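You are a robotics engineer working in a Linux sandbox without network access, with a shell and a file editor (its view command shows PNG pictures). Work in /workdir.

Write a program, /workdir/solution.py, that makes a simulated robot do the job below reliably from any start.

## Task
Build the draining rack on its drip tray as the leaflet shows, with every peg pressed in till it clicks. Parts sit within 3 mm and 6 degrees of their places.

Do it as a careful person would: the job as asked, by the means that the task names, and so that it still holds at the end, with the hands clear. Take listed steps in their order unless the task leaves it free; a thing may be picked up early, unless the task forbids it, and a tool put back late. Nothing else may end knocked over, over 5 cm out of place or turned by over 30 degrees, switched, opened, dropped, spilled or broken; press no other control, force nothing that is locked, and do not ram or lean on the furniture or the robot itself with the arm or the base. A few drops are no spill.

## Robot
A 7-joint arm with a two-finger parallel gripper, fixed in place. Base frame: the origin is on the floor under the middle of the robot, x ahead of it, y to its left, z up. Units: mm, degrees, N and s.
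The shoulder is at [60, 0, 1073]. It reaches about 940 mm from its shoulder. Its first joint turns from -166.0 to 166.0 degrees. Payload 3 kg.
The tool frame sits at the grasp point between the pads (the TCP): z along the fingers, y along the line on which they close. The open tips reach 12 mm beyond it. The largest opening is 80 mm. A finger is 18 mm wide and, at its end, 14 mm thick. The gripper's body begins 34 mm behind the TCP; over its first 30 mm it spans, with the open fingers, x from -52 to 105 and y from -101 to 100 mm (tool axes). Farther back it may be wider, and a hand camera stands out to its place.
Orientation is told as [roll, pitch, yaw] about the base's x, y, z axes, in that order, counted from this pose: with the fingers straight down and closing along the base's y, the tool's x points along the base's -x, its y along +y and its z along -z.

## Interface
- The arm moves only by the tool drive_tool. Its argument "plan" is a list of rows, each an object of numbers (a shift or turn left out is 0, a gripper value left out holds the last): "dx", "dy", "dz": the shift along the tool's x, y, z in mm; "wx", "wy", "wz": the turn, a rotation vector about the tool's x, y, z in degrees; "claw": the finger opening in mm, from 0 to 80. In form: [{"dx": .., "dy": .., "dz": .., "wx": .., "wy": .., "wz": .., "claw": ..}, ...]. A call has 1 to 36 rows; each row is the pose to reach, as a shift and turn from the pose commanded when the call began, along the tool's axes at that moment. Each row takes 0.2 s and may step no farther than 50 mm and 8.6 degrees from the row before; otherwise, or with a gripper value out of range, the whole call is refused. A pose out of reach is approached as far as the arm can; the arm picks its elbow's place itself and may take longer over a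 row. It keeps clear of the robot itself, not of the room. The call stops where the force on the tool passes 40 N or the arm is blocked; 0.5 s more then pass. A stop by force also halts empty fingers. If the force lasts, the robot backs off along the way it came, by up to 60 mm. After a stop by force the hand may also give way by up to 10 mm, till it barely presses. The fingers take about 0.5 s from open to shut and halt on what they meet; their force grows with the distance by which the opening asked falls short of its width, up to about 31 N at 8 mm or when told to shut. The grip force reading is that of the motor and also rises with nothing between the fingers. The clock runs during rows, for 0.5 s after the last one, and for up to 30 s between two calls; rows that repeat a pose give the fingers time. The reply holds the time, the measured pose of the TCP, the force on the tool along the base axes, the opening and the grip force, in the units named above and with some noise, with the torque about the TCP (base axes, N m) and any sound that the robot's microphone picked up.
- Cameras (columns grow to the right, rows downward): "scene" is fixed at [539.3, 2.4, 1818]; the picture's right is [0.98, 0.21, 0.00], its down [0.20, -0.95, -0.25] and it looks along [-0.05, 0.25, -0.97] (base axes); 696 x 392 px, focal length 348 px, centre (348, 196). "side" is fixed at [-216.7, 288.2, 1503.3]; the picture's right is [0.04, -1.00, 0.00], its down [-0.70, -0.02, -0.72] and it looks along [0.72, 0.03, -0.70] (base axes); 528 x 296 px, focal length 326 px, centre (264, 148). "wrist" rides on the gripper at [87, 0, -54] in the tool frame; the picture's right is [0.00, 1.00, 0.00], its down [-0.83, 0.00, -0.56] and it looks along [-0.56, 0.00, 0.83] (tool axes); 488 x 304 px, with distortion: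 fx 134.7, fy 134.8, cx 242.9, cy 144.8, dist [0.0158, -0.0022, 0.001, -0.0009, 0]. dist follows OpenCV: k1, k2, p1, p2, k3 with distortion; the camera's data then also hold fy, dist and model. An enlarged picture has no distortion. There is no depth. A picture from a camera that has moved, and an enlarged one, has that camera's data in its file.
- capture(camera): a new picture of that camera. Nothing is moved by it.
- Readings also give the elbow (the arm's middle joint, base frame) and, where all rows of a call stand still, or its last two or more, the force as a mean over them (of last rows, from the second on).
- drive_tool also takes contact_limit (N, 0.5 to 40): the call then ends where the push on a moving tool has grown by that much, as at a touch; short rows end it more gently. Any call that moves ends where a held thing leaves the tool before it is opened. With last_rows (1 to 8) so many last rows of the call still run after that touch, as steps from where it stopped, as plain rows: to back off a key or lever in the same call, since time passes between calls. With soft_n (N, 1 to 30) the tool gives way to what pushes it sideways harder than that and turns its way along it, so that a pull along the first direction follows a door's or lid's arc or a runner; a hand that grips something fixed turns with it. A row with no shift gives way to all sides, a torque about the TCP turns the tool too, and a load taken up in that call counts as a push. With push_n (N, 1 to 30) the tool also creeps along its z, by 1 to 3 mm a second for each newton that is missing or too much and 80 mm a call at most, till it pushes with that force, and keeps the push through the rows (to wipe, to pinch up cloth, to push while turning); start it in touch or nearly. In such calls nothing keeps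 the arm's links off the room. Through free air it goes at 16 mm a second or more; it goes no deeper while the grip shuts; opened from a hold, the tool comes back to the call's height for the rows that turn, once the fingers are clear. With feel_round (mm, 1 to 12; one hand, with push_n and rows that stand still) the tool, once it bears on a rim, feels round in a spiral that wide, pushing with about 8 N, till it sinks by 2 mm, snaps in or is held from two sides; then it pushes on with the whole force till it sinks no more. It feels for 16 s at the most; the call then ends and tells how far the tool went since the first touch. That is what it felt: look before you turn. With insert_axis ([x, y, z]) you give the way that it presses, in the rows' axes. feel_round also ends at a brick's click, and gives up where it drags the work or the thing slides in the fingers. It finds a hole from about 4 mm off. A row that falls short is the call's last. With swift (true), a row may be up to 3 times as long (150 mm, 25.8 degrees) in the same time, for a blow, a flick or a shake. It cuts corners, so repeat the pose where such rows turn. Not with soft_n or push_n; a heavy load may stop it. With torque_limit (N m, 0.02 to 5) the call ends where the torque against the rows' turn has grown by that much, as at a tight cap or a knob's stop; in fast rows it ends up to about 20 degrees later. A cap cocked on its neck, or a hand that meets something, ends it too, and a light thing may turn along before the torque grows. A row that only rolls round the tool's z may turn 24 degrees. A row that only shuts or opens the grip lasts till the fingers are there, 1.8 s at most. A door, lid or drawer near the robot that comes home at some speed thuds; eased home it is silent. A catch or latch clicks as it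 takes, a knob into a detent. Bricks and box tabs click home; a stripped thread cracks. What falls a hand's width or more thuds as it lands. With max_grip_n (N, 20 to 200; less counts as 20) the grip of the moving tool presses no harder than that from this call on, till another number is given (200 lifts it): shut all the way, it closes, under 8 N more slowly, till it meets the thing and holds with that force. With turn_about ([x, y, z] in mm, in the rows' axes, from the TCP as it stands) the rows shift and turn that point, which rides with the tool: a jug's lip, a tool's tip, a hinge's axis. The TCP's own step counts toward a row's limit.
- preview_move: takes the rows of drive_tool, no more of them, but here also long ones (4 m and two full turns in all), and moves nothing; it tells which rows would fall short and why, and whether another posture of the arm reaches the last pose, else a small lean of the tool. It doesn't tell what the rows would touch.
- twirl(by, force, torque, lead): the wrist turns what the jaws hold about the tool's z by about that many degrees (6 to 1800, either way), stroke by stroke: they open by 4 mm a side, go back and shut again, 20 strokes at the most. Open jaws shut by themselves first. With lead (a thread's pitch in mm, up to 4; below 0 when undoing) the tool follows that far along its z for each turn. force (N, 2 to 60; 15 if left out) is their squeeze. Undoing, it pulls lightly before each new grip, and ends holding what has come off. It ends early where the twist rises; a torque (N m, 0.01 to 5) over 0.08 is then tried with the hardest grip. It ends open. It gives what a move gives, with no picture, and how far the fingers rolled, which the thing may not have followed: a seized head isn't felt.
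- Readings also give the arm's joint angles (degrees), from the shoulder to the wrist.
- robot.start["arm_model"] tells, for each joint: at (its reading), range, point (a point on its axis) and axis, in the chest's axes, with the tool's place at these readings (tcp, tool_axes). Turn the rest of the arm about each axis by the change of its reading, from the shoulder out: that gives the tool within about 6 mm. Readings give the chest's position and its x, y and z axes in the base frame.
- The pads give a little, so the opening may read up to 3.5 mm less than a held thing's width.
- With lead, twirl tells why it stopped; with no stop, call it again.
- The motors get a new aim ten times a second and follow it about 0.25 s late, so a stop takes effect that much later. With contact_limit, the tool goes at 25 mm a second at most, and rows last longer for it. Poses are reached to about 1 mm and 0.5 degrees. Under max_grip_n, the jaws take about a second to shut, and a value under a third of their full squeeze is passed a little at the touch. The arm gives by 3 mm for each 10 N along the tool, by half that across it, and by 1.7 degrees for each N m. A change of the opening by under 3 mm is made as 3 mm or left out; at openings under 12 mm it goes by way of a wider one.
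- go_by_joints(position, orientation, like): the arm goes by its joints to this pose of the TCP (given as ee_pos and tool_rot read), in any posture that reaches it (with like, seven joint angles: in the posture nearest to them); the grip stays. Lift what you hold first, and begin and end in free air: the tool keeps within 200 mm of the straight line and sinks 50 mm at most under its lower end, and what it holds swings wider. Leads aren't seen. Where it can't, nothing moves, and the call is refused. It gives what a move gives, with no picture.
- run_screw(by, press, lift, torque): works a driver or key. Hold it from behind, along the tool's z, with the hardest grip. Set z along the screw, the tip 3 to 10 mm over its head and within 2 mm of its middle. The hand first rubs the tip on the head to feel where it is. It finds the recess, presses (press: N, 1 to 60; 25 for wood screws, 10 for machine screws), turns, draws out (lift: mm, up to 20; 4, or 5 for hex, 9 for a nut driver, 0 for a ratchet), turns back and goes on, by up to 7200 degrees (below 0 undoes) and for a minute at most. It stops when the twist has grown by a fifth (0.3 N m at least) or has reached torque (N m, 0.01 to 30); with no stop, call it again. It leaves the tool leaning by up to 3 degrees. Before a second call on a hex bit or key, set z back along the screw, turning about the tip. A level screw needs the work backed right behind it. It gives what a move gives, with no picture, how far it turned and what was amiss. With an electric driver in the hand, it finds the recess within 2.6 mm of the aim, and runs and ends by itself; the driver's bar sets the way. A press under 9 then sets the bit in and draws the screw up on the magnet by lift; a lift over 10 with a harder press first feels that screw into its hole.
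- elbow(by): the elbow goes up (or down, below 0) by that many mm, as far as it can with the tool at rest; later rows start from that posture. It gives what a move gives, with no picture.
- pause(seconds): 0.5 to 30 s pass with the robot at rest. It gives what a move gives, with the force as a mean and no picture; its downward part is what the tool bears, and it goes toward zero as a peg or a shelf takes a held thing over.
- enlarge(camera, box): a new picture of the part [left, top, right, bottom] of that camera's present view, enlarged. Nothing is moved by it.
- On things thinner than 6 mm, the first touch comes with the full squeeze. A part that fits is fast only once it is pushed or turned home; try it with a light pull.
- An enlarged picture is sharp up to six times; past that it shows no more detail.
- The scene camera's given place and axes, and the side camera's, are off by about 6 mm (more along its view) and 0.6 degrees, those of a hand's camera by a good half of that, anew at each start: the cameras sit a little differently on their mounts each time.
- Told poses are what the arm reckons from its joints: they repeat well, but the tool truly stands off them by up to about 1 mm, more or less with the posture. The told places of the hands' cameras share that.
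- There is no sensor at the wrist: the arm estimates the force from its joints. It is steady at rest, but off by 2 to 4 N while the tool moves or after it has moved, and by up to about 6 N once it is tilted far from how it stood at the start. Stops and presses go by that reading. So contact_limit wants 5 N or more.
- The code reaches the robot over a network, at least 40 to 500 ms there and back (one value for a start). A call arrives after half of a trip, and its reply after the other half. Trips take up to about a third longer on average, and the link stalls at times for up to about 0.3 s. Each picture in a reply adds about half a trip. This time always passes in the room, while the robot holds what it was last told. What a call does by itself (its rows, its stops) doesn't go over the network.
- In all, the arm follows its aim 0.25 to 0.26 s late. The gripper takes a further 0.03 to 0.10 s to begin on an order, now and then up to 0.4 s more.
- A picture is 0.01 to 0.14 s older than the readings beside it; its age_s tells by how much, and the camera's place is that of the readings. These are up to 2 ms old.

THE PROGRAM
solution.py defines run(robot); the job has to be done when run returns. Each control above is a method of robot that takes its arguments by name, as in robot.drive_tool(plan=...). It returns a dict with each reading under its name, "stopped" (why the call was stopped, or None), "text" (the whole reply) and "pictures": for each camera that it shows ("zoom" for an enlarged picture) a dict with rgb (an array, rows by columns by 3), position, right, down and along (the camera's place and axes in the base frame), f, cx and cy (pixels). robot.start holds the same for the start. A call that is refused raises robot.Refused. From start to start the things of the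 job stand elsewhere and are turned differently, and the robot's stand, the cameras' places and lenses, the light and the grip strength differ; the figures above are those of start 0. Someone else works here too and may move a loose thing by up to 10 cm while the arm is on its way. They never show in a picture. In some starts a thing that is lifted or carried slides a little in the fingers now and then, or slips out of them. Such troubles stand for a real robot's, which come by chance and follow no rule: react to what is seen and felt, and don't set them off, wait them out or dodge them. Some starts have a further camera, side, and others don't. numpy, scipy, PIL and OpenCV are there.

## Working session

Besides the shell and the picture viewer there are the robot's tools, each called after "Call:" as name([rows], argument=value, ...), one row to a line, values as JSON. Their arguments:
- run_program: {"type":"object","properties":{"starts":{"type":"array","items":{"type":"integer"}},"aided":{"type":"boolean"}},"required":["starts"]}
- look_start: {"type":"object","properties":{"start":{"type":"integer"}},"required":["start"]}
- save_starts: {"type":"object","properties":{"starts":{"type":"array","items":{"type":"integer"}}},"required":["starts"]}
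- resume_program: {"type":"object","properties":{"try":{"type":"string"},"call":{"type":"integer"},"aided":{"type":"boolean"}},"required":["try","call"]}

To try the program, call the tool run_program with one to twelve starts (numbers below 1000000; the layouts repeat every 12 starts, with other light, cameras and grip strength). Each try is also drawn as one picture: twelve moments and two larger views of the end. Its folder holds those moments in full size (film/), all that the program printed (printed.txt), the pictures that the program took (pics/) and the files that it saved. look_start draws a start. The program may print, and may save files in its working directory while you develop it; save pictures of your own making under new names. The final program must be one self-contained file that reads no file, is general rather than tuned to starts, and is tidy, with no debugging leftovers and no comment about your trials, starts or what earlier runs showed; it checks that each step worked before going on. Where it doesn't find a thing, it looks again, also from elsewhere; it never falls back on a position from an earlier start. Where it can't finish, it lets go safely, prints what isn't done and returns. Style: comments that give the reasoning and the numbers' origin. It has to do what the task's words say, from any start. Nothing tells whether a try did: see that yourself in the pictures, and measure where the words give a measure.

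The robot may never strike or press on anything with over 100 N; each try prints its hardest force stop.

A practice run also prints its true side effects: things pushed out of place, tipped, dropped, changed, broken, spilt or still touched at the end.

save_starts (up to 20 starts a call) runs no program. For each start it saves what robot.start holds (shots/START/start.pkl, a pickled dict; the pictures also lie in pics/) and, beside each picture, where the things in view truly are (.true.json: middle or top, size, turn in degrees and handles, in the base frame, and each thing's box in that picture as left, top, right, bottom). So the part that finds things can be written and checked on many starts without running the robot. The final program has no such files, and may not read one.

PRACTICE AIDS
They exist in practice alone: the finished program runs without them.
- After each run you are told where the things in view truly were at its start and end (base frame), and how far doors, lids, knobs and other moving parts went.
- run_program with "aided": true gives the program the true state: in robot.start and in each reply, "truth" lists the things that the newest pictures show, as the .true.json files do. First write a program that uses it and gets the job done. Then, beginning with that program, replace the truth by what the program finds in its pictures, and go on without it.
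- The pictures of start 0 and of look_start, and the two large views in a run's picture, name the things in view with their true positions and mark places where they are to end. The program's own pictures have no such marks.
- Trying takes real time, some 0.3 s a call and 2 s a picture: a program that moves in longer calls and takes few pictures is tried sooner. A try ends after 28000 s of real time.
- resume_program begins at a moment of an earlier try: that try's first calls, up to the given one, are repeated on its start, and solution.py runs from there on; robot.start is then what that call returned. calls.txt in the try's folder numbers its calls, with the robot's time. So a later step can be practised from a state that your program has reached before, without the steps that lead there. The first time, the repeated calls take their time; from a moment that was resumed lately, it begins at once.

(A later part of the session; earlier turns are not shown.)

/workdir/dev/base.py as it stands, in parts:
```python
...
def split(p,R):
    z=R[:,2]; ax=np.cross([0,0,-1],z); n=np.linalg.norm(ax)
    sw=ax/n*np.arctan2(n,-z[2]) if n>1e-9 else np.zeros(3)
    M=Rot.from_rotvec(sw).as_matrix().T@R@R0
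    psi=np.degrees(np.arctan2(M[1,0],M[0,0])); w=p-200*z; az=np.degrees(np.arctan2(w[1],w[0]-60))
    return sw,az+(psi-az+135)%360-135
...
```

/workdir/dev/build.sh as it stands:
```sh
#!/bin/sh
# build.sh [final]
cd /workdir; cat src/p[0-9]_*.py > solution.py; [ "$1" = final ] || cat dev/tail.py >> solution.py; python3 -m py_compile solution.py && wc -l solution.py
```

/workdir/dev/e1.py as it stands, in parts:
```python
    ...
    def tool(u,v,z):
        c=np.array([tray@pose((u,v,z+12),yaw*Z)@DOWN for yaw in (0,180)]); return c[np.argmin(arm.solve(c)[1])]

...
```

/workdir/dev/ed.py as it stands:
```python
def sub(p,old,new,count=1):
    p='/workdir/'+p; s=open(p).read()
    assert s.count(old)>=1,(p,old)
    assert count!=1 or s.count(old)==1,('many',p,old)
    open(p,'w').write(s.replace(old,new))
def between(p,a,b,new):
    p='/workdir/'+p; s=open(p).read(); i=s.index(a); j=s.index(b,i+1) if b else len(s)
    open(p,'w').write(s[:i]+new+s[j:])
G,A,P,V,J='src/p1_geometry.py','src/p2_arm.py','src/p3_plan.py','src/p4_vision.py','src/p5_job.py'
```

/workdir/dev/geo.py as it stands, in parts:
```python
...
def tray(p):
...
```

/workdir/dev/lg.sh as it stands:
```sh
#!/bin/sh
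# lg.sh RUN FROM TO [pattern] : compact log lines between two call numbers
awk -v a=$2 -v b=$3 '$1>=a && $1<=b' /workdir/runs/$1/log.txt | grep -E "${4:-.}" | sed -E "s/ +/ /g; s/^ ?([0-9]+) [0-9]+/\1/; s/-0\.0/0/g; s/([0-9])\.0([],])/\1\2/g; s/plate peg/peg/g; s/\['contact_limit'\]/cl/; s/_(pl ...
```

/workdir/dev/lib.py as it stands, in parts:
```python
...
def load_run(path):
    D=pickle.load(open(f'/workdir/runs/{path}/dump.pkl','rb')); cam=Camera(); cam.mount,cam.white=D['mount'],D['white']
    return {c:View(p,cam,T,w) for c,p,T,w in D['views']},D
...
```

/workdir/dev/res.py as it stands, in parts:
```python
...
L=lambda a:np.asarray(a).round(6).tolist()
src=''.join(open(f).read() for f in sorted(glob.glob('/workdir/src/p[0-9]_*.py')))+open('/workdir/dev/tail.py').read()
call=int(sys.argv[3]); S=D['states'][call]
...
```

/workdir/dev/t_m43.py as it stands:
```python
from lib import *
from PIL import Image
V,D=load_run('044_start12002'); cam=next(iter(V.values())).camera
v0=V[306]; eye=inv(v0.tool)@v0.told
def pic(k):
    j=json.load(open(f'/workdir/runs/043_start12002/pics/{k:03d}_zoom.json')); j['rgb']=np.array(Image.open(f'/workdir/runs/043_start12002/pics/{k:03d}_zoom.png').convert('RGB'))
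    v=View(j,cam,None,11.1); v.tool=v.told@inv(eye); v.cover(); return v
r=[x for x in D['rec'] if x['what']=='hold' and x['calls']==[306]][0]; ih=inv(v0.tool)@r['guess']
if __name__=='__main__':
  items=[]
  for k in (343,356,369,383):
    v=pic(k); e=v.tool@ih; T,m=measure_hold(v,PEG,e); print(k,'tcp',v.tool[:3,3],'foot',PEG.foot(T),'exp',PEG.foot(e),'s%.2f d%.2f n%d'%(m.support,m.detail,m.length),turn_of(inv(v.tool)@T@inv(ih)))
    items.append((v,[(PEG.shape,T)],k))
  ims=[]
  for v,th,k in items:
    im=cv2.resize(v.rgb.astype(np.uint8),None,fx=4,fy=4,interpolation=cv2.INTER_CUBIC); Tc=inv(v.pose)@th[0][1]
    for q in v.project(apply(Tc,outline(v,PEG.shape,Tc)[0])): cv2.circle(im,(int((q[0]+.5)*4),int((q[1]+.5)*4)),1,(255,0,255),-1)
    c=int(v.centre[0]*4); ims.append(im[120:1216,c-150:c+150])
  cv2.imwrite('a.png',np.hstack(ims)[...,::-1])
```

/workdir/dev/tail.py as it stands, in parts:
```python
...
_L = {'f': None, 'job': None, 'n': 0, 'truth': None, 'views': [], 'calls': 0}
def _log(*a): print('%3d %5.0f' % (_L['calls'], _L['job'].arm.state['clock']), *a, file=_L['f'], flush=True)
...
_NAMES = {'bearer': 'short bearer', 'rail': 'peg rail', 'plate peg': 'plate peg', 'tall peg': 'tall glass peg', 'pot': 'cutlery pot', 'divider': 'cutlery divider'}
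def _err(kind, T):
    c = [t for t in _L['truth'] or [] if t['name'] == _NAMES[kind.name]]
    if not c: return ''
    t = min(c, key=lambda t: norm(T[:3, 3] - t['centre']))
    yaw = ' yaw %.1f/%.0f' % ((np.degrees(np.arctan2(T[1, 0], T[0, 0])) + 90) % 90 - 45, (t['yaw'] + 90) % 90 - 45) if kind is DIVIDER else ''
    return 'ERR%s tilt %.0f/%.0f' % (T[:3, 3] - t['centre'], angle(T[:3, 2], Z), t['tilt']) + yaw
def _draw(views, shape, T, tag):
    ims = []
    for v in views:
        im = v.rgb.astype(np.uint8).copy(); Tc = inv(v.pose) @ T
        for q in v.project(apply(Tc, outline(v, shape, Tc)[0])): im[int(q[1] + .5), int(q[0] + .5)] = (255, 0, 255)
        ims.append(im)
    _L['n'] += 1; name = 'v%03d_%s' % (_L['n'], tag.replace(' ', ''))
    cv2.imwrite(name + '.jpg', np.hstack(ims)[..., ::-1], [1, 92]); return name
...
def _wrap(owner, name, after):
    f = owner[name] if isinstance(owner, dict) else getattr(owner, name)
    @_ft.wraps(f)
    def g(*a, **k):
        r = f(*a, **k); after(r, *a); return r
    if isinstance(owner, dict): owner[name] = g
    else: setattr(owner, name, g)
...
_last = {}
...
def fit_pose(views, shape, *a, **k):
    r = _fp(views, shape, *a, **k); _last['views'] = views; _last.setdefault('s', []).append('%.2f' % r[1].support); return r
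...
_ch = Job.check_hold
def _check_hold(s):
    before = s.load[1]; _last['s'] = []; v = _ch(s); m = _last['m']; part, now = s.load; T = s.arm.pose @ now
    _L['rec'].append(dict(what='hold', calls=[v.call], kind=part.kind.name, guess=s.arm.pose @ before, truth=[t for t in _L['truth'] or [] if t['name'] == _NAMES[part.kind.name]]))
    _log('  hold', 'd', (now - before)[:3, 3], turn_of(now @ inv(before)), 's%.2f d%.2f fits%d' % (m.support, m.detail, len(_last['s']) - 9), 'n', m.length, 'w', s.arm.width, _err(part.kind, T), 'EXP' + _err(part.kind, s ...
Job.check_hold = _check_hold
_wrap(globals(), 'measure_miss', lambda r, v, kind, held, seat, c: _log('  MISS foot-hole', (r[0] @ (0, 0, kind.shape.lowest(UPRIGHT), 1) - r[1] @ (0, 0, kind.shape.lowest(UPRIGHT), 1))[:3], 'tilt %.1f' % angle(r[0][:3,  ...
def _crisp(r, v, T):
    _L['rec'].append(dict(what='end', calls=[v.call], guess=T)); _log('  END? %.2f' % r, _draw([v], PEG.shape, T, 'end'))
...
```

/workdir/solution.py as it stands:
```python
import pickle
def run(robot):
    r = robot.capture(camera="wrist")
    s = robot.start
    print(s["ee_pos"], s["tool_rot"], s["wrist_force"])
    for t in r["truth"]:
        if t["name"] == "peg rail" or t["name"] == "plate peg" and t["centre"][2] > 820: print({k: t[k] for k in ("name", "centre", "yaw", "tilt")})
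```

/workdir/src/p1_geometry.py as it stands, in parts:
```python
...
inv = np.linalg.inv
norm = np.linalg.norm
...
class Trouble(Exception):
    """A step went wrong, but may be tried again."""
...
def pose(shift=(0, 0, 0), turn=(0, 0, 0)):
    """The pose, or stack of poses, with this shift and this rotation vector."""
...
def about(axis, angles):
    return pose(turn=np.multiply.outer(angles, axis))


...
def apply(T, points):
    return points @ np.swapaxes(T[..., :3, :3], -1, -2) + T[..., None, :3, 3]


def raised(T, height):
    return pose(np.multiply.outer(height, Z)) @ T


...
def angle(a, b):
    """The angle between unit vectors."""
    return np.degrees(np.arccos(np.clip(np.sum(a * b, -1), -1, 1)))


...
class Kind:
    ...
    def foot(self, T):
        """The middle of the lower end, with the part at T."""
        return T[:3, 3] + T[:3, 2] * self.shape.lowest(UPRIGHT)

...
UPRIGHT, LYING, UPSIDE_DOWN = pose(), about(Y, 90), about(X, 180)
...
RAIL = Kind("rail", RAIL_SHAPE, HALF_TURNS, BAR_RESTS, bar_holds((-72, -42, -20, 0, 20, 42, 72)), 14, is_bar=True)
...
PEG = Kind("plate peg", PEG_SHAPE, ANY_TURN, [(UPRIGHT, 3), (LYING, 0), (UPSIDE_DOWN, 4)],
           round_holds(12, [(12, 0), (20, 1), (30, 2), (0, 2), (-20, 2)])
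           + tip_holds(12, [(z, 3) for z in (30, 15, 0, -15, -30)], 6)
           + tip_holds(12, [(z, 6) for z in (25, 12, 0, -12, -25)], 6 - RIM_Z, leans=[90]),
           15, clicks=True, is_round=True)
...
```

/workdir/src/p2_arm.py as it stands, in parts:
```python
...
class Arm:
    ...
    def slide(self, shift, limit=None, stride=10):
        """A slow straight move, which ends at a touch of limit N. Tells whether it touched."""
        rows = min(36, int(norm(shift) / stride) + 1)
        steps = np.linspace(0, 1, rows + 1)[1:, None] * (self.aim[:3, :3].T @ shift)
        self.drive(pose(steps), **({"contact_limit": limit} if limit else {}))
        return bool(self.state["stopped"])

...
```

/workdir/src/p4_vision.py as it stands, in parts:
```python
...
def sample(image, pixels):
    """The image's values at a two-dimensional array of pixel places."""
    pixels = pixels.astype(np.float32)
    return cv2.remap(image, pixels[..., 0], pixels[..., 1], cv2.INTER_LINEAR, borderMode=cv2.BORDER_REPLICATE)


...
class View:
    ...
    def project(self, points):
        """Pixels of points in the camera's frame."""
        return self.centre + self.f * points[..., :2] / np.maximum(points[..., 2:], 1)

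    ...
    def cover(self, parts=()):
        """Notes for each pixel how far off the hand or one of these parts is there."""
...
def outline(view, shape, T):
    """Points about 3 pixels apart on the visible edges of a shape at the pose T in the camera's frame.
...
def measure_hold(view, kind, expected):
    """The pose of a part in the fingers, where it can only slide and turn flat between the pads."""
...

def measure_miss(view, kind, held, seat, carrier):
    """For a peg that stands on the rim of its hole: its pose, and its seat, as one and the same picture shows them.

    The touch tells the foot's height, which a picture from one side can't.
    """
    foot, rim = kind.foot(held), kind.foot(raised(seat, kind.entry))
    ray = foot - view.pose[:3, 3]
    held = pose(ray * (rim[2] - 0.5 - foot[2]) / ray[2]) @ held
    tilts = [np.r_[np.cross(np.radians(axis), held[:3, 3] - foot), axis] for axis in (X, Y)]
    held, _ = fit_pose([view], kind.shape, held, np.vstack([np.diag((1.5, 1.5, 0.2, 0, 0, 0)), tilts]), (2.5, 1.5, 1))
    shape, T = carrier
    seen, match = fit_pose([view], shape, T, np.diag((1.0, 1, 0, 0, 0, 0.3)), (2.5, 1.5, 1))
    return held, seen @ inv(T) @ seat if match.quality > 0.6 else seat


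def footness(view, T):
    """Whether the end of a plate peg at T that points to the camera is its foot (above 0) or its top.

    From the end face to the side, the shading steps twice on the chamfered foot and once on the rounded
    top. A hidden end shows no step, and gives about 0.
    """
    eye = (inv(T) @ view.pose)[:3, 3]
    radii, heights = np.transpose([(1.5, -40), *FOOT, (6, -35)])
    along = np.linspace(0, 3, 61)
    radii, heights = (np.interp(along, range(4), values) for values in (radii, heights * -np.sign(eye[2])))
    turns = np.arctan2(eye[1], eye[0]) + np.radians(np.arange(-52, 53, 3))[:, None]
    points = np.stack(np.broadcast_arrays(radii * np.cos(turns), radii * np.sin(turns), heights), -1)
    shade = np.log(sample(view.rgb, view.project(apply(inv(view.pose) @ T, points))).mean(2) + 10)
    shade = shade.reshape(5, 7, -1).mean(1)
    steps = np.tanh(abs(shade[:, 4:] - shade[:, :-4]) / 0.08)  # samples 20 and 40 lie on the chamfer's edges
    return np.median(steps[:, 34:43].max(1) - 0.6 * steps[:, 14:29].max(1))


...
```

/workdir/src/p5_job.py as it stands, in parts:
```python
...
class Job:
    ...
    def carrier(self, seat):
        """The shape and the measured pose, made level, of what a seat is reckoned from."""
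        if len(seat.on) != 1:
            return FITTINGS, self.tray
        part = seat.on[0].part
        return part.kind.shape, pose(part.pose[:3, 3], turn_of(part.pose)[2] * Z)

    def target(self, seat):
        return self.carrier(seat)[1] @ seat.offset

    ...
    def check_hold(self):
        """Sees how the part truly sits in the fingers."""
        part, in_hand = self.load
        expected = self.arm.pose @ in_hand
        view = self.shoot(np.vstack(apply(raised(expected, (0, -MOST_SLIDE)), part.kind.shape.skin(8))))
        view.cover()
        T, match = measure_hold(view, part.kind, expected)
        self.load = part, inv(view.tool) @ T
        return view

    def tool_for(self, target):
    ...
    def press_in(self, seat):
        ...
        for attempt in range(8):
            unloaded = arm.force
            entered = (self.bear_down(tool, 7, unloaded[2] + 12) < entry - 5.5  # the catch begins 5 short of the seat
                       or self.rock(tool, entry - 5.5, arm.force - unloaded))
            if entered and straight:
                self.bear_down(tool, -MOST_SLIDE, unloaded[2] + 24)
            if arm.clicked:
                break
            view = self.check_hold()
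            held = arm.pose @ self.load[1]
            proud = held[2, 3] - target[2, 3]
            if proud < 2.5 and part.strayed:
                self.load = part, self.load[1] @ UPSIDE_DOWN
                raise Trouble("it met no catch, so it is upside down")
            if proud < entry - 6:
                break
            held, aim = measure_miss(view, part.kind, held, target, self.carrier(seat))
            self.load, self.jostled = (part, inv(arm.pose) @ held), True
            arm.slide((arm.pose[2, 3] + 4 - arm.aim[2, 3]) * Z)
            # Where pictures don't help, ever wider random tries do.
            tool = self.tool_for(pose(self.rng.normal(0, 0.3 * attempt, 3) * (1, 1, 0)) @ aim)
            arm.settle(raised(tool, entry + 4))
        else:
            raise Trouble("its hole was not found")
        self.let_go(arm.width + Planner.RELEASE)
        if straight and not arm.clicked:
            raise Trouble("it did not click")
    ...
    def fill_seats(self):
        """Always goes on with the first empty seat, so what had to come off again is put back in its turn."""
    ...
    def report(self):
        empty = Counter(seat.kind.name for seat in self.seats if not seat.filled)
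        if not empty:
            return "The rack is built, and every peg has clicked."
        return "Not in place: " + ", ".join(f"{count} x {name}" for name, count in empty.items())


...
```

```bash
cd /workdir/dev; python3 - <<'E'
from ed import *
between(V,"def measure_miss(","def footness(",'''def measure_miss(view, kind, held, seat, carrier):
    """For a peg that stands on the rim of its hole: its pose and how well that matches, and its seat, as one
    and the same picture shows them.

    Under the push it pivots between the pads, which from one side looks much like a slide. But the touch
    tells the foot's height.
    """
    rim, fits = kind.foot(raised(seat, kind.entry))[2] - 0.5, []
    for turn in range(-12, 13, 2):
        T = view.tool @ about(Y, turn) @ inv(view.tool) @ held
        T = T @ pose((rim - kind.foot(T)[2]) * Z)
        tilts = [np.r_[np.cross(np.radians(axis), T[:3, 3] - kind.foot(T)), axis] for axis in (X, Y)]
        T, match = fit_pose([view], kind.shape, T, np.vstack([np.diag((1, 1, 0.3, 0, 0, 0)), tilts]), (2, 1.5, 1))
        fits.append((match.detail - abs(turn) / 200, T, match))
    _, held, match = max(fits, key=lambda item: item[0])
    shape, T = carrier
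    seen, seen_match = fit_pose([view], shape, T, np.diag((1.0, 1, 0, 0, 0, 0.3)), (2.5, 1.5, 1))
    return held, match, seen @ inv(T) @ seat if seen_match.quality > 0.6 else seat


''')
sub(J,'''        """Sees how the part truly sits in the fingers."""''','''        """Sees how the part truly sits in the fingers. Gives the view, and how well that pose matches it."""''')
sub(J,"""        self.load = part, inv(view.tool) @ T
        return view
""","""        self.load = part, inv(view.tool) @ T
        return view, match
""")
sub(J,"""            view = self.check_hold()
            held = arm.pose @ self.load[1]
            proud = held[2, 3] - target[2, 3]
            if proud < 2.5 and part.strayed:
                self.load = part, self.load[1] @ UPSIDE_DOWN
                raise Trouble("it met no catch, so it is upside down")
            if proud < entry - 6:
                break
            held, aim = measure_miss(view, part.kind, held, target, self.carrier(seat))
            self.load, self.jostled = (part, inv(arm.pose) @ held), True
""","""            view, match = self.check_hold()
            held = arm.pose @ self.load[1]
            proud = held[2, 3] - target[2, 3]
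            on_rim, rim_match, aim = measure_miss(view, part.kind, held, target, self.carrier(seat))
            if proud < entry - 6 and (entered or match.detail > rim_match.detail + 0.05):
                if proud < 2.5 and part.strayed:
                    self.load = part, self.load[1] @ UPSIDE_DOWN
                    raise Trouble("it met no catch, so it is upside down")
                break
            self.load, self.jostled = (part, inv(arm.pose) @ on_rim), True
""")
sub('dev/tail.py',"v = _ch(s); m = _last['m']","v, m = _ch(s)")
sub('dev/tail.py',"_draw(_last['views'], part.kind.shape, T, 'hold')); return v","_draw(_last['views'], part.kind.shape, T, 'hold')); return v, m")
between('dev/tail.py',"_wrap(globals(), 'measure_miss'","def _crisp","""def _miss(r, v, kind, held, seat, c):
    _L['rec'].append(dict(what='miss', calls=[v.call], kind=kind.name, held=held, seat=seat, carrier=c[1], truth=[t for t in _L['truth'] or [] if t['name'] == _NAMES[kind.name]]))
    _log('  MISS foot-hole', (kind.foot(r[0]) - kind.foot(r[2]))[:2] @ _L['job'].tray[:2, :2], 'd%.2f' % r[1].detail, 'seat d', (r[2] - seat)[:2, 3], _err(kind, r[0]), _draw([v], kind.shape, r[0], 'miss'))
_wrap(globals(), 'measure_miss', _miss)
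""")
E
cat > exp_miss.py <<'E'
def experiment(job):
    rng = np.random.default_rng(int(job.tray[0, 3])); lu = Job.line_up
    def off(s, target, height):
        if s.load[0].kind.clicks and height > 12:
            a = rng.uniform(0, 360); d = rng.uniform(2.5, 4.2) * about(Z, a)[:3, 0]; _log('FORCED', d[:2] @ s.tray[:2, :2]); target = pose(d) @ target
        return lu(s, target, height)
    Job.line_up = off
    job.fill_seats(); print(job.report())
E
grep "BRING plate peg seat 4" ../runs/044*/log.txt ../runs/041_start960[0-4]/log.txt; python3 res.py 044_start12002 exp_miss.py $(awk '/BRING plate peg seat 4/{print $1}' ../runs/044_start12002/log.txt)
```

```text
../runs/044_start12002/log.txt:161   237 BRING plate peg seat 4
../runs/044_start12005/log.txt:181   287 BRING plate peg seat 4
../runs/044_start12010/log.txt:174   256 BRING plate peg seat 4
../runs/041_start9600/log.txt:225   327 BRING plate peg seat 4
../runs/041_start9601/log.txt:214   306 BRING plate peg seat 4
../runs/041_start9602/log.txt:163   248 BRING plate peg seat 4
../runs/041_start9603/log.txt:157   240 BRING plate peg seat 4
../runs/041_start9604/log.txt:165   270 BRING plate peg seat 4
```

Call:
resume_program(try="044_start12002", call=161, aided=true)

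```text
start 12002: the program ran to its end; ended at 1043 s after 699 calls; force stops 0; side effects: none; picture: runs/048_start12002/film.png
truly, at the start (base frame, mm): short bearer middle [396.0, 566.0, 758.0], turned 45.0 degrees; short bearer middle [357.0, 605.0, 758.0], turned 45.0 degrees; peg rail middle [332.0, 658.0, 758.0], turned 45.0 degrees; peg rail middle [233.0, 692.0, 758.0], turned -113.0 degrees; cutlery pot middle [938.0, 231.0, 790.0], turned 151.0 degrees; cutlery divider middle [797.0, 64.0, 799.0], turned -60.0 degrees; plate peg middle [643.0, 191.0, 785.0], turned -45.0 degrees; plate peg middle [682.0, 230.0, 785.0], turned -45.0 degrees; plate peg middle [721.0, 269.0, 785.0], turned -45.0 degrees; plate peg middle [760.0, 308.0, 785.0], turned -45.0 degrees; plate peg middle [679.0, 156.0, 785.0], turned -45.0 degrees; plate peg middle [718.0, 194.0, 785.0], turned -45.0 degrees; plate peg middle [757.0, 233.0, 785.0], turned -45.0 degrees; plate peg middle [796.0, 272.0, 785.0], turned -45.0 degrees; tall glass peg middle [799.0, 346.0, 810.0], turned -45.0 degrees; tall glass peg middle [834.0, 311.0, 810.0], turned -45.0 degrees
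truly, at the end (base frame, mm): short bearer middle [470.0, 542.0, 765.0], turned 45.0 degrees; short bearer middle [600.0, 412.0, 765.0], turned 45.0 degrees; peg rail middle [565.0, 507.0, 777.0], turned 135.0 degrees; peg rail middle [506.0, 448.0, 777.0], turned -45.0 degrees; cutlery pot middle [688.0, 387.0, 797.0], turned 152.0 degrees; cutlery divider middle [686.0, 387.0, 810.0], turned -45.0 degrees; plate peg middle [521.0, 552.0, 815.0], turned -20.0 degrees; plate peg middle [580.0, 492.0, 815.0], turned 7.0 degrees; plate peg middle [461.0, 492.0, 815.0], turned -26.0 degrees; plate peg middle [521.0, 433.0, 815.0], turned 35.0 degrees; plate peg middle [551.0, 522.0, 815.0], turned 15.0 degrees; plate peg middle [610.0, 462.0, 815.0], turned -90.0 degrees; plate peg middle [491.0, 463.0, 815.0], turned 10.0 degrees; plate peg middle [550.0, 403.0, 815.0], turned -64.0 degrees; tall glass peg middle [602.0, 333.0, 817.0], turned -24.0 degrees; tall glass peg middle [635.0, 299.0, 817.0], turned -68.0 degrees
pot: it is no longer where it was
The rack is built, and every peg has clicked.
```

```bash
cd /workdir/dev; R=$(ls ../runs | tail -1); echo $R; ./lg.sh $R 0 2000 'FORCED|MISS|ROCK|TROUB|snap' 130 | sed -E 's/\[\] z .*snap.*/SNAP/; s/ v[0-9]+$//; s/ROCK (True|False).*left/ROCK \1/; s/ERR\[[^]]*\] //' | tr '\n' ';' | sed 's/SNAP;/SNAP\n/g'
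```

```text
048_start12002
12 FORCED [-1.3 -3.3];28 ROCK False 14.7;29 MISS foot-hole [-1.4 1.4] d0.87 seat d [-0.3 0.1] tilt 2/2;42 ROCK False 13.7;43 MISS foot-hole [-0.6 -3.7] d0.85 seat d [-0.5 -0.4] tilt 8/6;54 SNAP
78 FORCED [3. 0.5];95 ROCK False 14.4;96 MISS foot-hole [1.2 2.6] d0.92 seat d [0.9 1.4] tilt 2/1;109 ROCK False 13.8;110 MISS foot-hole [ 0.8 -0.3] d0.94 seat d [1.2 1.1] tilt 4/5;122 SNAP
146 FORCED [-1.1 2.9];162 ROCK False 14.4;163 MISS foot-hole [-0.2 2.6] d0.84 seat d [0.3 0.8] tilt 2/1;175 SNAP
199 FORCED [0.8 3. ];215 ROCK False 13.8;216 MISS foot-hole [1.5 3.6] d0.92 seat d [0.5 0.4] tilt 0/0;227 SNAP
251 FORCED [ 2.7 -2.9];266 ROCK False 14.9;267 MISS foot-hole [ 2.7 -5.1] d0.89 seat d [0.9 0.9] tilt 4/1;279 ROCK False 14.0;280 MISS foot-hole [-0.6 3.3] d0.94 seat d [0.9 0.9] tilt 2/3;292 SNAP
316 FORCED [-1.7 3.4];332 ROCK False 14.5;333 MISS foot-hole [-2.3 4.2] d0.89 seat d [0.7 0.6] tilt 0/1;344 SNAP
368 FORCED [1.6 3.5];384 ROCK False 14.3;385 MISS foot-hole [1.1 3.5] d0.94 seat d [0.6 0.1] tilt 0/0;396 SNAP
421 FORCED [ 0.2 -2.5];436 ROCK False 14.4;437 MISS foot-hole [-0. -2.1] d0.91 seat d [0.5 0.7] tilt 0/0;449 SNAP
489 TROUBLE ('it is no longer where it was',) [-208.8 -126.7 108.7] up[0,0,-1] [63.1,23.9,3,120,-2,36.3,1.4] ['0.48'];626 FORCED [ 0.9 -3.5];643 ROCK False 14.9;644 MISS foot-hole [ 0.7 -3.9] d0.84 seat d [0.4 0.4] tilt 1/1;657 SNAP
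677 FORCED [-2.9 -0.5];694 SNAP
```

```bash
cd /workdir/dev; cat > t_miss.py <<'E'
from lib import *
ims=[]
for run in sys.argv[1].split(','):
  V,D=load_run(run)
  for r in D['rec']:
    if r['what']!='miss': continue
    v=V[r['calls'][0]]; v.cover(); kind=PEG if r['kind']=='plate peg' else TALL_PEG
    shape=FITTINGS if kind is TALL_PEG else RAILS[int(np.argmin(abs(np.array(HOLES)-(inv(r['carrier'])@r['seat'])[0,3])))].shape
    T,m,aim=measure_miss(v,kind,r['held'],r['seat'],(shape,r['carrier']))
    t=min(r['truth'],key=lambda t:norm(T[:3,3]-t['centre']))
    print(r['calls'][0],((kind.foot(T)-kind.foot(aim))[:2]@D['tray'][:2,:2]).round(1),'tilt %.1f/%d'%(angle(T[:3,2],Z),t['tilt']),'d%.2f'%m.detail,end=' | ')
    im=cv2.resize(v.rgb.astype(np.uint8),None,fx=4,fy=4,interpolation=cv2.INTER_CUBIC); Tc=inv(v.pose)@T
    for q in v.project(apply(Tc,outline(v,kind.shape,Tc)[0])): cv2.circle(im,(int((q[0]+.5)*4),int((q[1]+.5)*4)),1,(255,0,255),-1)
    c=(v.project(apply(inv(v.pose),kind.foot(T)[None]))[0]*4).astype(int); ims.append(cv2.getRectSubPix(im,(170,170),tuple(map(float,c))).copy()); cv2.putText(ims[-1],str(r['calls'][0]),(3,165),0,.5,(255,0,0),1)
while len(ims)%6: ims.append(ims[0]*0)
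cv2.imwrite('a.png',np.vstack([np.hstack(ims[i:i+6]) for i in range(0,len(ims),6)])[...,::-1])
E
python3 t_miss.py 048_start12002
```

```text
29 [-1.4  1.4] tilt 2.5/2 d0.87 | 43 [-0.6 -3.7] tilt 7.7/6 d0.85 | 96 [1.2 2.6] tilt 1.8/1 d0.92 | 110 [ 0.8 -0.3] tilt 3.8/5 d0.94 | 163 [-0.2  2.6] tilt 1.9/1 d0.84 | 216 [1.5 3.6] tilt 0.3/0 d0.92 | 267 [ 2.7 -5.1] tilt 3.6/1 d0.89 | 280 [-0.6  3.3] tilt 2.4/3 d0.94 | 333 [-2.3  4.2] tilt 0.2/1 d0.89 | 385 [1.1 3.5] tilt 0.2/0 d0.94 | 437 [-0.  -2.1] tilt 0.1/0 d0.91 | 644 [ 0.7 -3.9] tilt 1.2/1 d0.84 | 
```

View /workdir/dev/a.png

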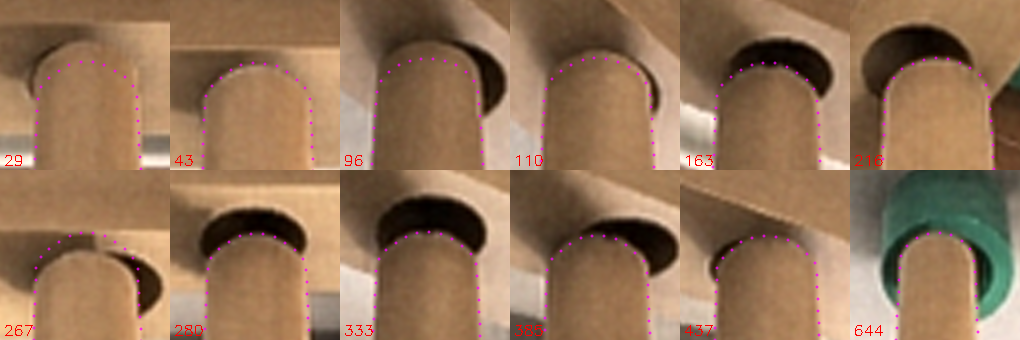

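```bash
cd /workdir/dev; python3 - <<'E'
from ed import *
between(V,"def measure_miss(","def footness(",'''def measure_miss(view, kind, held, seat, carrier):
    """For a peg that stands on the rim of its hole: its pose and how well that matches, and its seat, as one
    and the same picture shows them.

    Under the push it pivots between the pads, which from one side looks much like a slide. But the touch
    tells the foot's height, and so the foot's edge tells the turn.
    """
    rim, bottom = kind.foot(raised(seat, kind.entry))[2] - 0.5, kind.foot(UPRIGHT)
    tries = view.tool @ about(Y, np.arange(-14, 14.1, 0.5)) @ inv(view.tool) @ held  # the foot ever nearer the camera
    tries = tries @ pose(np.outer(rim - apply(tries, bottom[None])[:, 0, 2], Z))
    eye = (inv(held) @ view.pose)[:3, 3]
    arc = apply(about(Z, np.degrees(np.arctan2(eye[1], eye[0])) + np.arange(-50, 51, 5)), np.array([(6, 0, 2.3)]))
    shade = np.log(sample(view.rgb, view.project(apply(inv(view.pose) @ tries, arc[:, 0] + bottom))) + 10)
    steps = np.tanh(norm(shade[3:] - shade[:-3], axis=2) / 0.25).mean(1)
    # Beyond the foot lie the edges of its hole, its shadow and the rail, so the first clear one wins.
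    T = tries[6 + np.argmax(steps[4:] - 0.7 * np.maximum.accumulate(steps)[:-4])]
    sideways = view.tool[:3, 1]
    lean = np.cross(sideways, Z)
    steps = np.array([np.r_[sideways, 0, 0, 0], np.r_[0.3 * lean, 0, 0, 0], np.r_[0, 0, 0, lean]])
    held, match = fit_pose([view], kind.shape, T, steps, (1.5, 1))
    shape, T = carrier
    seen, seen_match = fit_pose([view], shape, T, np.diag((1.0, 1, 0, 0, 0, 0.3)), (2.5, 1.5, 1))
    return held, match, seen @ inv(T) @ seat if seen_match.quality > 0.6 else seat


''')
E
python3 t_miss.py 048_start12002; cp a.png b.png; cat > t_m43d.py <<'E'
from t_m43 import *
v=pic(343); ih=inv(v.tool)@pose(v.tool[:3,3]-12*Z); T,m=measure_hold(v,PEG,v.tool@ih); ih=inv(v.tool)@T
rail=pose((504,447,777),-45*Z); seat=rail@pose((-63,0,38)); ims=[]; print()
for k in (356,369,383,397,410):
    v=pic(k); H,hm=measure_hold(v,PEG,v.tool@ih); T,m,aim=measure_miss(v,PEG,H,seat,(RAIL.shape,rail))
    print(k,((PEG.foot(T)-PEG.foot(aim))@rail[:3,:3]).round(1),'tilt %.1f'%angle(T[:3,2],Z),'d %.2f vs hold %.2f'%(m.detail,hm.detail),end=' | ')
    im=cv2.resize(v.rgb.astype(np.uint8),None,fx=4,fy=4,interpolation=cv2.INTER_CUBIC); Tc=inv(v.pose)@T
    for q in v.project(apply(Tc,outline(v,PEG.shape,Tc)[0])): cv2.circle(im,(int((q[0]+.5)*4),int((q[1]+.5)*4)),1,(255,0,255),-1)
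    c=(v.project(apply(inv(v.pose),PEG.foot(T)[None]))[0]*4).astype(int); ims.append(cv2.getRectSubPix(im,(170,170),tuple(map(float,c))))
cv2.imwrite('a.png',np.vstack([cv2.imread('b.png'),np.hstack(ims+[ims[0]*0])[...,::-1]]))
E
python3 t_m43d.py
```

```text
29 [-1.5 -3.3] tilt 2.3/2 d0.90 | 43 [-0.6 -3.8] tilt 7.8/6 d0.88 | 96 [3.2 0.5] tilt 1.0/1 d0.87 | 110 [ 2.  -1.4] tilt 6.2/5 d0.94 | 163 [-0.4  2.8] tilt 0.8/1 d0.97 | 216 [1.6 3.6] tilt 0.4/0 d0.95 | 267 [ 2.7 -2.4] tilt 0.7/1 d0.93 | 280 [-0.6  2.9] tilt 2.0/3 d0.92 | 333 [-1.8  3.3] tilt 1.1/1 d0.97 | 385 [1.7 2.4] tilt 1.1/0 d0.92 | 437 [ 0.4 -2.9] tilt 0.1/0 d0.86 | 644 [ 0.4 -4.8] tilt 1.6/1 d0.93 | 
356 [-0.3 -2.8 14.5] tilt 3.8 d 0.91 vs hold 0.89 | 369 [-0.3 -4.  14.5] tilt 5.6 d 0.92 vs hold 0.81 | 383 [ 0.1 -4.9 14.4] tilt 7.6 d 0.89 vs hold 0.82 | 397 [-0.1 -6.3 14.4] tilt 10.6 d 0.88 vs hold 0.78 | 410 [-1.3 -9.4 14.4] tilt 9.3 d 0.89 vs hold 0.72 | 
```

View /workdir/dev/a.png

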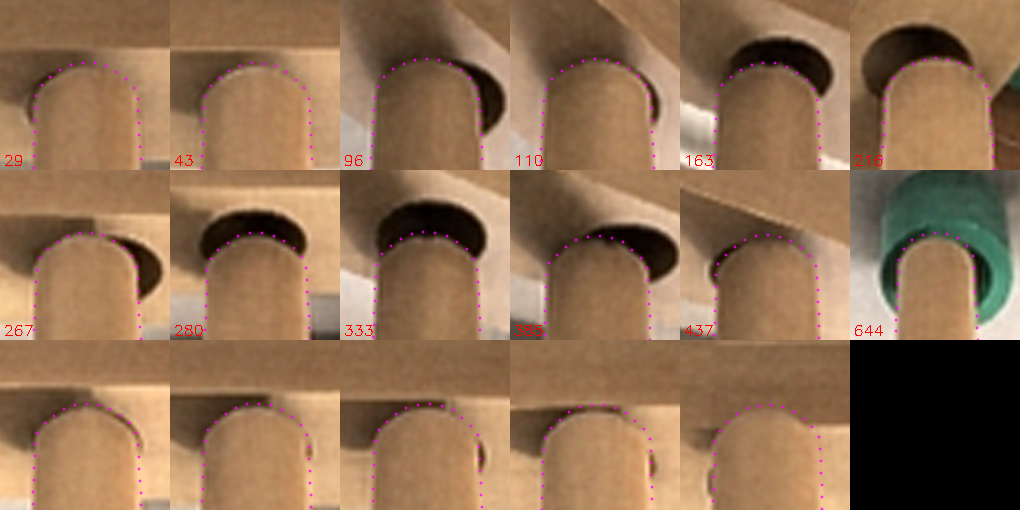

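```bash
cd /workdir/dev; python3 - <<'E'
from ed import *
between(V,"def measure_miss(","def footness(",'''def measure_miss(view, kind, held, seat):
    """The pose of a held peg that stands on the rim of its hole, and how well that matches.

    Under the push it pivots between the pads, which from one side looks much like a slide. But the touch
    tells the foot's height, and so the foot's edge tells the turn.
    """
    rim, bottom = kind.foot(raised(seat, kind.entry))[2] - 0.5, kind.foot(UPRIGHT)
    across, foot = view.tool[:3, 1], kind.foot(held)
    motion = np.cross(np.radians(across), foot - view.tool[:3, 3])  # of the foot, for each degree
    shifts = np.arange(-11, 11.1, 0.4)  # toward the camera
    turns = shifts / norm(motion) * np.sign(motion @ (view.pose[:3, 3] - foot))
    tries = view.tool @ about(Y, turns) @ inv(view.tool) @ held
    tries = tries @ pose(np.outer(rim - apply(tries, bottom[None])[:, 0, 2], Z))
    eye = (inv(held) @ view.pose)[:3, 3]
    facing = np.arctan2(eye[1], eye[0]) + np.radians(np.arange(-50, 51, 5))
    arc = bottom + np.c_[6 * np.cos(facing), 6 * np.sin(facing), np.full(len(facing), 2.3)]  # over the chamfer
    shade = np.log(sample(view.rgb, view.project(apply(inv(view.pose) @ tries, arc))) + 10)
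    steps = np.tanh(norm(shade[3:] - shade[:-3], axis=2) / 0.25).mean(1)
    # Beyond the foot lie the edges of its hole, its shadow and the rail, so the first clear one wins.
    scores = steps[4:] - 0.7 * np.maximum.accumulate(steps)[:-4] - abs(shifts[5:-2]) / 80
    ahead = np.cross(across, Z)
    play = np.array([np.r_[across, 0, 0, 0], np.r_[0.3 * ahead, 0, 0, 0], np.r_[0, 0, 0, ahead]])
    return fit_pose([view], kind.shape, tries[5 + scores.argmax()], play, (1.5, 1))


def measure_seat(view, seat, shape, T):
    """Where this view shows a seat, by its carrier: a shape that is thought to be at T."""
    seen, match = fit_pose([view], shape, T, np.diag((1.0, 1, 0, 0, 0, 0.3)), (2.5, 1.5, 1))
    return seen @ inv(T) @ seat if match.quality > 0.6 else seat


''')
sub(J,"on_rim, rim_match, aim = measure_miss(view, part.kind, held, target, self.carrier(seat))","on_rim, rim_match = measure_miss(view, part.kind, held, target)")
sub(J,"""            self.load, self.jostled = (part, inv(arm.pose) @ on_rim), True
""","""            self.load, self.jostled = (part, inv(arm.pose) @ on_rim), True
            aim = measure_seat(view, target, *self.carrier(seat))  # in one picture, both share its errors
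""")
between('dev/tail.py',"def _miss(","def _crisp","""def _miss(r, v, kind, held, seat):
    _L['rec'].append(dict(what='miss', calls=[v.call], kind=kind.name, held=held, seat=seat, truth=[t for t in _L['truth'] or [] if t['name'] == _NAMES[kind.name]]))
    _log('  MISS foot-hole', (kind.foot(r[0]) - kind.foot(seat))[:2] @ _L['job'].tray[:2, :2], 'd%.2f' % r[1].detail, _err(kind, r[0]), _draw([v], kind.shape, r[0], 'miss'))
_wrap(globals(), 'measure_miss', _miss)
""")
E
sed -i "/shape=FITTINGS if kind/d; s/T,m,aim=measure_miss(v,kind,r\['held'\],r\['seat'\],(shape,r\['carrier'\]))/T,m=measure_miss(v,kind,r['held'],r['seat']); aim=r['seat']/" t_miss.py; sed -i 's/T,m,aim=measure_miss(v,PEG,H,seat,(RAIL.shape,rail))/T,m=measure_miss(v,PEG,H,seat); aim=seat/' t_m43d.py; python3 t_miss.py 048_start12002; python3 t_m43d.py; python3 res.py 044_start12010 exp_miss.py 174
```

```text
29 [-1.7 -2.9] tilt 1.7/2 d0.88 | 43 [-0.6 -4.1] tilt 7.4/6 d0.87 | 96 [2.3 2.5] tilt 0.3/1 d0.92 | 110 [1.7 0.5] tilt 5.6/5 d0.95 | 163 [-0.9  3.8] tilt 0.5/1 d0.97 | 216 [2.1 4.6] tilt 1.0/0 d0.97 | 267 [ 2.7 -0.8] tilt 0.4/1 d0.93 | 280 [-0.6  4.6] tilt 2.5/3 d0.91 | 333 [-2.1  4.8] tilt 0.3/1 d0.96 | 385 [1.8 3.2] tilt 0.7/0 d0.96 | 437 [-0.1 -1.5] tilt 0.7/0 d0.94 | 644 [ 0.8 -2.8] tilt 0.7/1 d0.92 | 
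356 [-0.1 -2.7 14.5] tilt 3.5 d 0.92 vs hold 0.89 | 369 [-0.5 -3.6 14.5] tilt 5.0 d 0.91 vs hold 0.81 | 383 [ 0.1 -4.6 14.4] tilt 7.3 d 0.88 vs hold 0.82 | 397 [-0.2 -5.7 14.5] tilt 9.3 d 0.86 vs hold 0.78 | 410 [-1.5 -8.4 14.4] tilt 7.9 d 0.90 vs hold 0.72 | 
```

Call:
resume_program(try="044_start12010", call=174, aided=true)

```text
start 12010: the program ran to its end; ended at 891 s after 546 calls; force stops 0; side effects: none; picture: runs/049_start12010/film.png
truly, at the start (base frame, mm): short bearer middle [361.0, 389.0, 758.0], turned 45.0 degrees; short bearer middle [322.0, 428.0, 758.0], turned 45.0 degrees; peg rail middle [297.0, 481.0, 758.0], turned 45.0 degrees; peg rail middle [258.0, 520.0, 758.0], turned 45.0 degrees; cutlery pot middle [817.0, -59.0, 790.0], turned 60.0 degrees; cutlery divider middle [665.0, -93.0, 799.0], turned -89.0 degrees; plate peg middle [608.0, 14.0, 785.0], turned -45.0 degrees; plate peg middle [647.0, 53.0, 785.0], turned -45.0 degrees; plate peg middle [686.0, 92.0, 785.0], turned -45.0 degrees; plate peg middle [725.0, 131.0, 785.0], turned -45.0 degrees; plate peg middle [643.0, -21.0, 785.0], turned -45.0 degrees; plate peg middle [682.0, 18.0, 785.0], turned -45.0 degrees; plate peg middle [721.0, 57.0, 785.0], turned -45.0 degrees; plate peg middle [760.0, 95.0, 785.0], turned -45.0 degrees; tall glass peg middle [764.0, 170.0, 810.0], turned -45.0 degrees; tall glass peg middle [799.0, 134.0, 810.0], turned -45.0 degrees
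truly, at the end (base frame, mm): short bearer middle [435.0, 366.0, 765.0], turned 45.0 degrees; short bearer middle [565.0, 236.0, 765.0], turned 45.0 degrees; peg rail middle [529.0, 331.0, 777.0], turned -45.0 degrees; peg rail middle [470.0, 271.0, 777.0], turned -45.0 degrees; cutlery pot middle [653.0, 210.0, 797.0], turned 80.0 degrees; cutlery divider middle [652.0, 210.0, 810.0], turned -46.0 degrees; plate peg middle [485.0, 376.0, 815.0], turned 0.0 degrees; plate peg middle [544.0, 316.0, 815.0], turned -48.0 degrees; plate peg middle [426.0, 316.0, 815.0], turned -65.0 degrees; plate peg middle [485.0, 256.0, 815.0], turned 32.0 degrees; plate peg middle [515.0, 346.0, 815.0], turned -104.0 degrees; plate peg middle [574.0, 286.0, 815.0], turned -90.0 degrees; plate peg middle [455.0, 286.0, 815.0], turned 42.0 degrees; plate peg middle [515.0, 227.0, 815.0], turned -65.0 degrees; tall glass peg middle [566.0, 156.0, 817.0], turned -43.0 degrees; tall glass peg middle [601.0, 121.0, 817.0], turned -54.0 degrees
The rack is built, and every peg has clicked.
```

```bash
cd /workdir/dev; cat > fm.sh <<'E'
R=$(ls ../runs | tail -1); echo $R; ./lg.sh $R 0 2000 'FORCED|MISS|TROUB|snap' 130 | sed -E 's/\[\] z .*snap.*/SNAP/; s/ v[0-9]+$//; s/ERR\[[^]]*\] //; s/ foot-hole//' | tr '\n' ';' | sed 's/SNAP;/SNAP\n/g'
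E
sh fm.sh
```

```text
049_start12010
13 FORCED [-3. -1.9];31 MISS [-3. -1.3] d0.90 tilt 1/1;42 SNAP
66 FORCED [ 2.9 -1.7];83 MISS [3.7 0.6] d1.00 tilt 0/1;94 SNAP
118 FORCED [ 1.8 -2.9];134 MISS [ 2.6 -2.2] d0.92 tilt 1/1;145 SNAP
169 FORCED [-3.7 2. ];186 MISS [-3.1 2.4] d0.90 tilt 1/1;197 SNAP
221 FORCED [ 3.2 -2.3];237 MISS [ 3.9 -2. ] d0.94 tilt 1/1;248 SNAP
273 FORCED [1.1 2.7];289 MISS [0.9 3.1] d0.94 tilt 0/1;300 SNAP
325 FORCED [-4. -0.3];342 MISS [-4. 0.8] d0.96 tilt 0/1;353 SNAP
378 FORCED [-2.6 1.4];394 SNAP
463 FORCED [2.1 1.5];480 MISS [3.3 2. ] d0.76 tilt 1/1;492 SNAP
512 FORCED [-3.7 1. ];529 MISS [-3.8 1.7] d0.80 tilt 1/1;541 SNAP
```

```bash
cd /workdir; dev/build.sh final; cp solution.py bak/final_050.py; awk 'length>120' solution.py; dev/build.sh
```

```text
2150 solution.py
2300 solution.py
```

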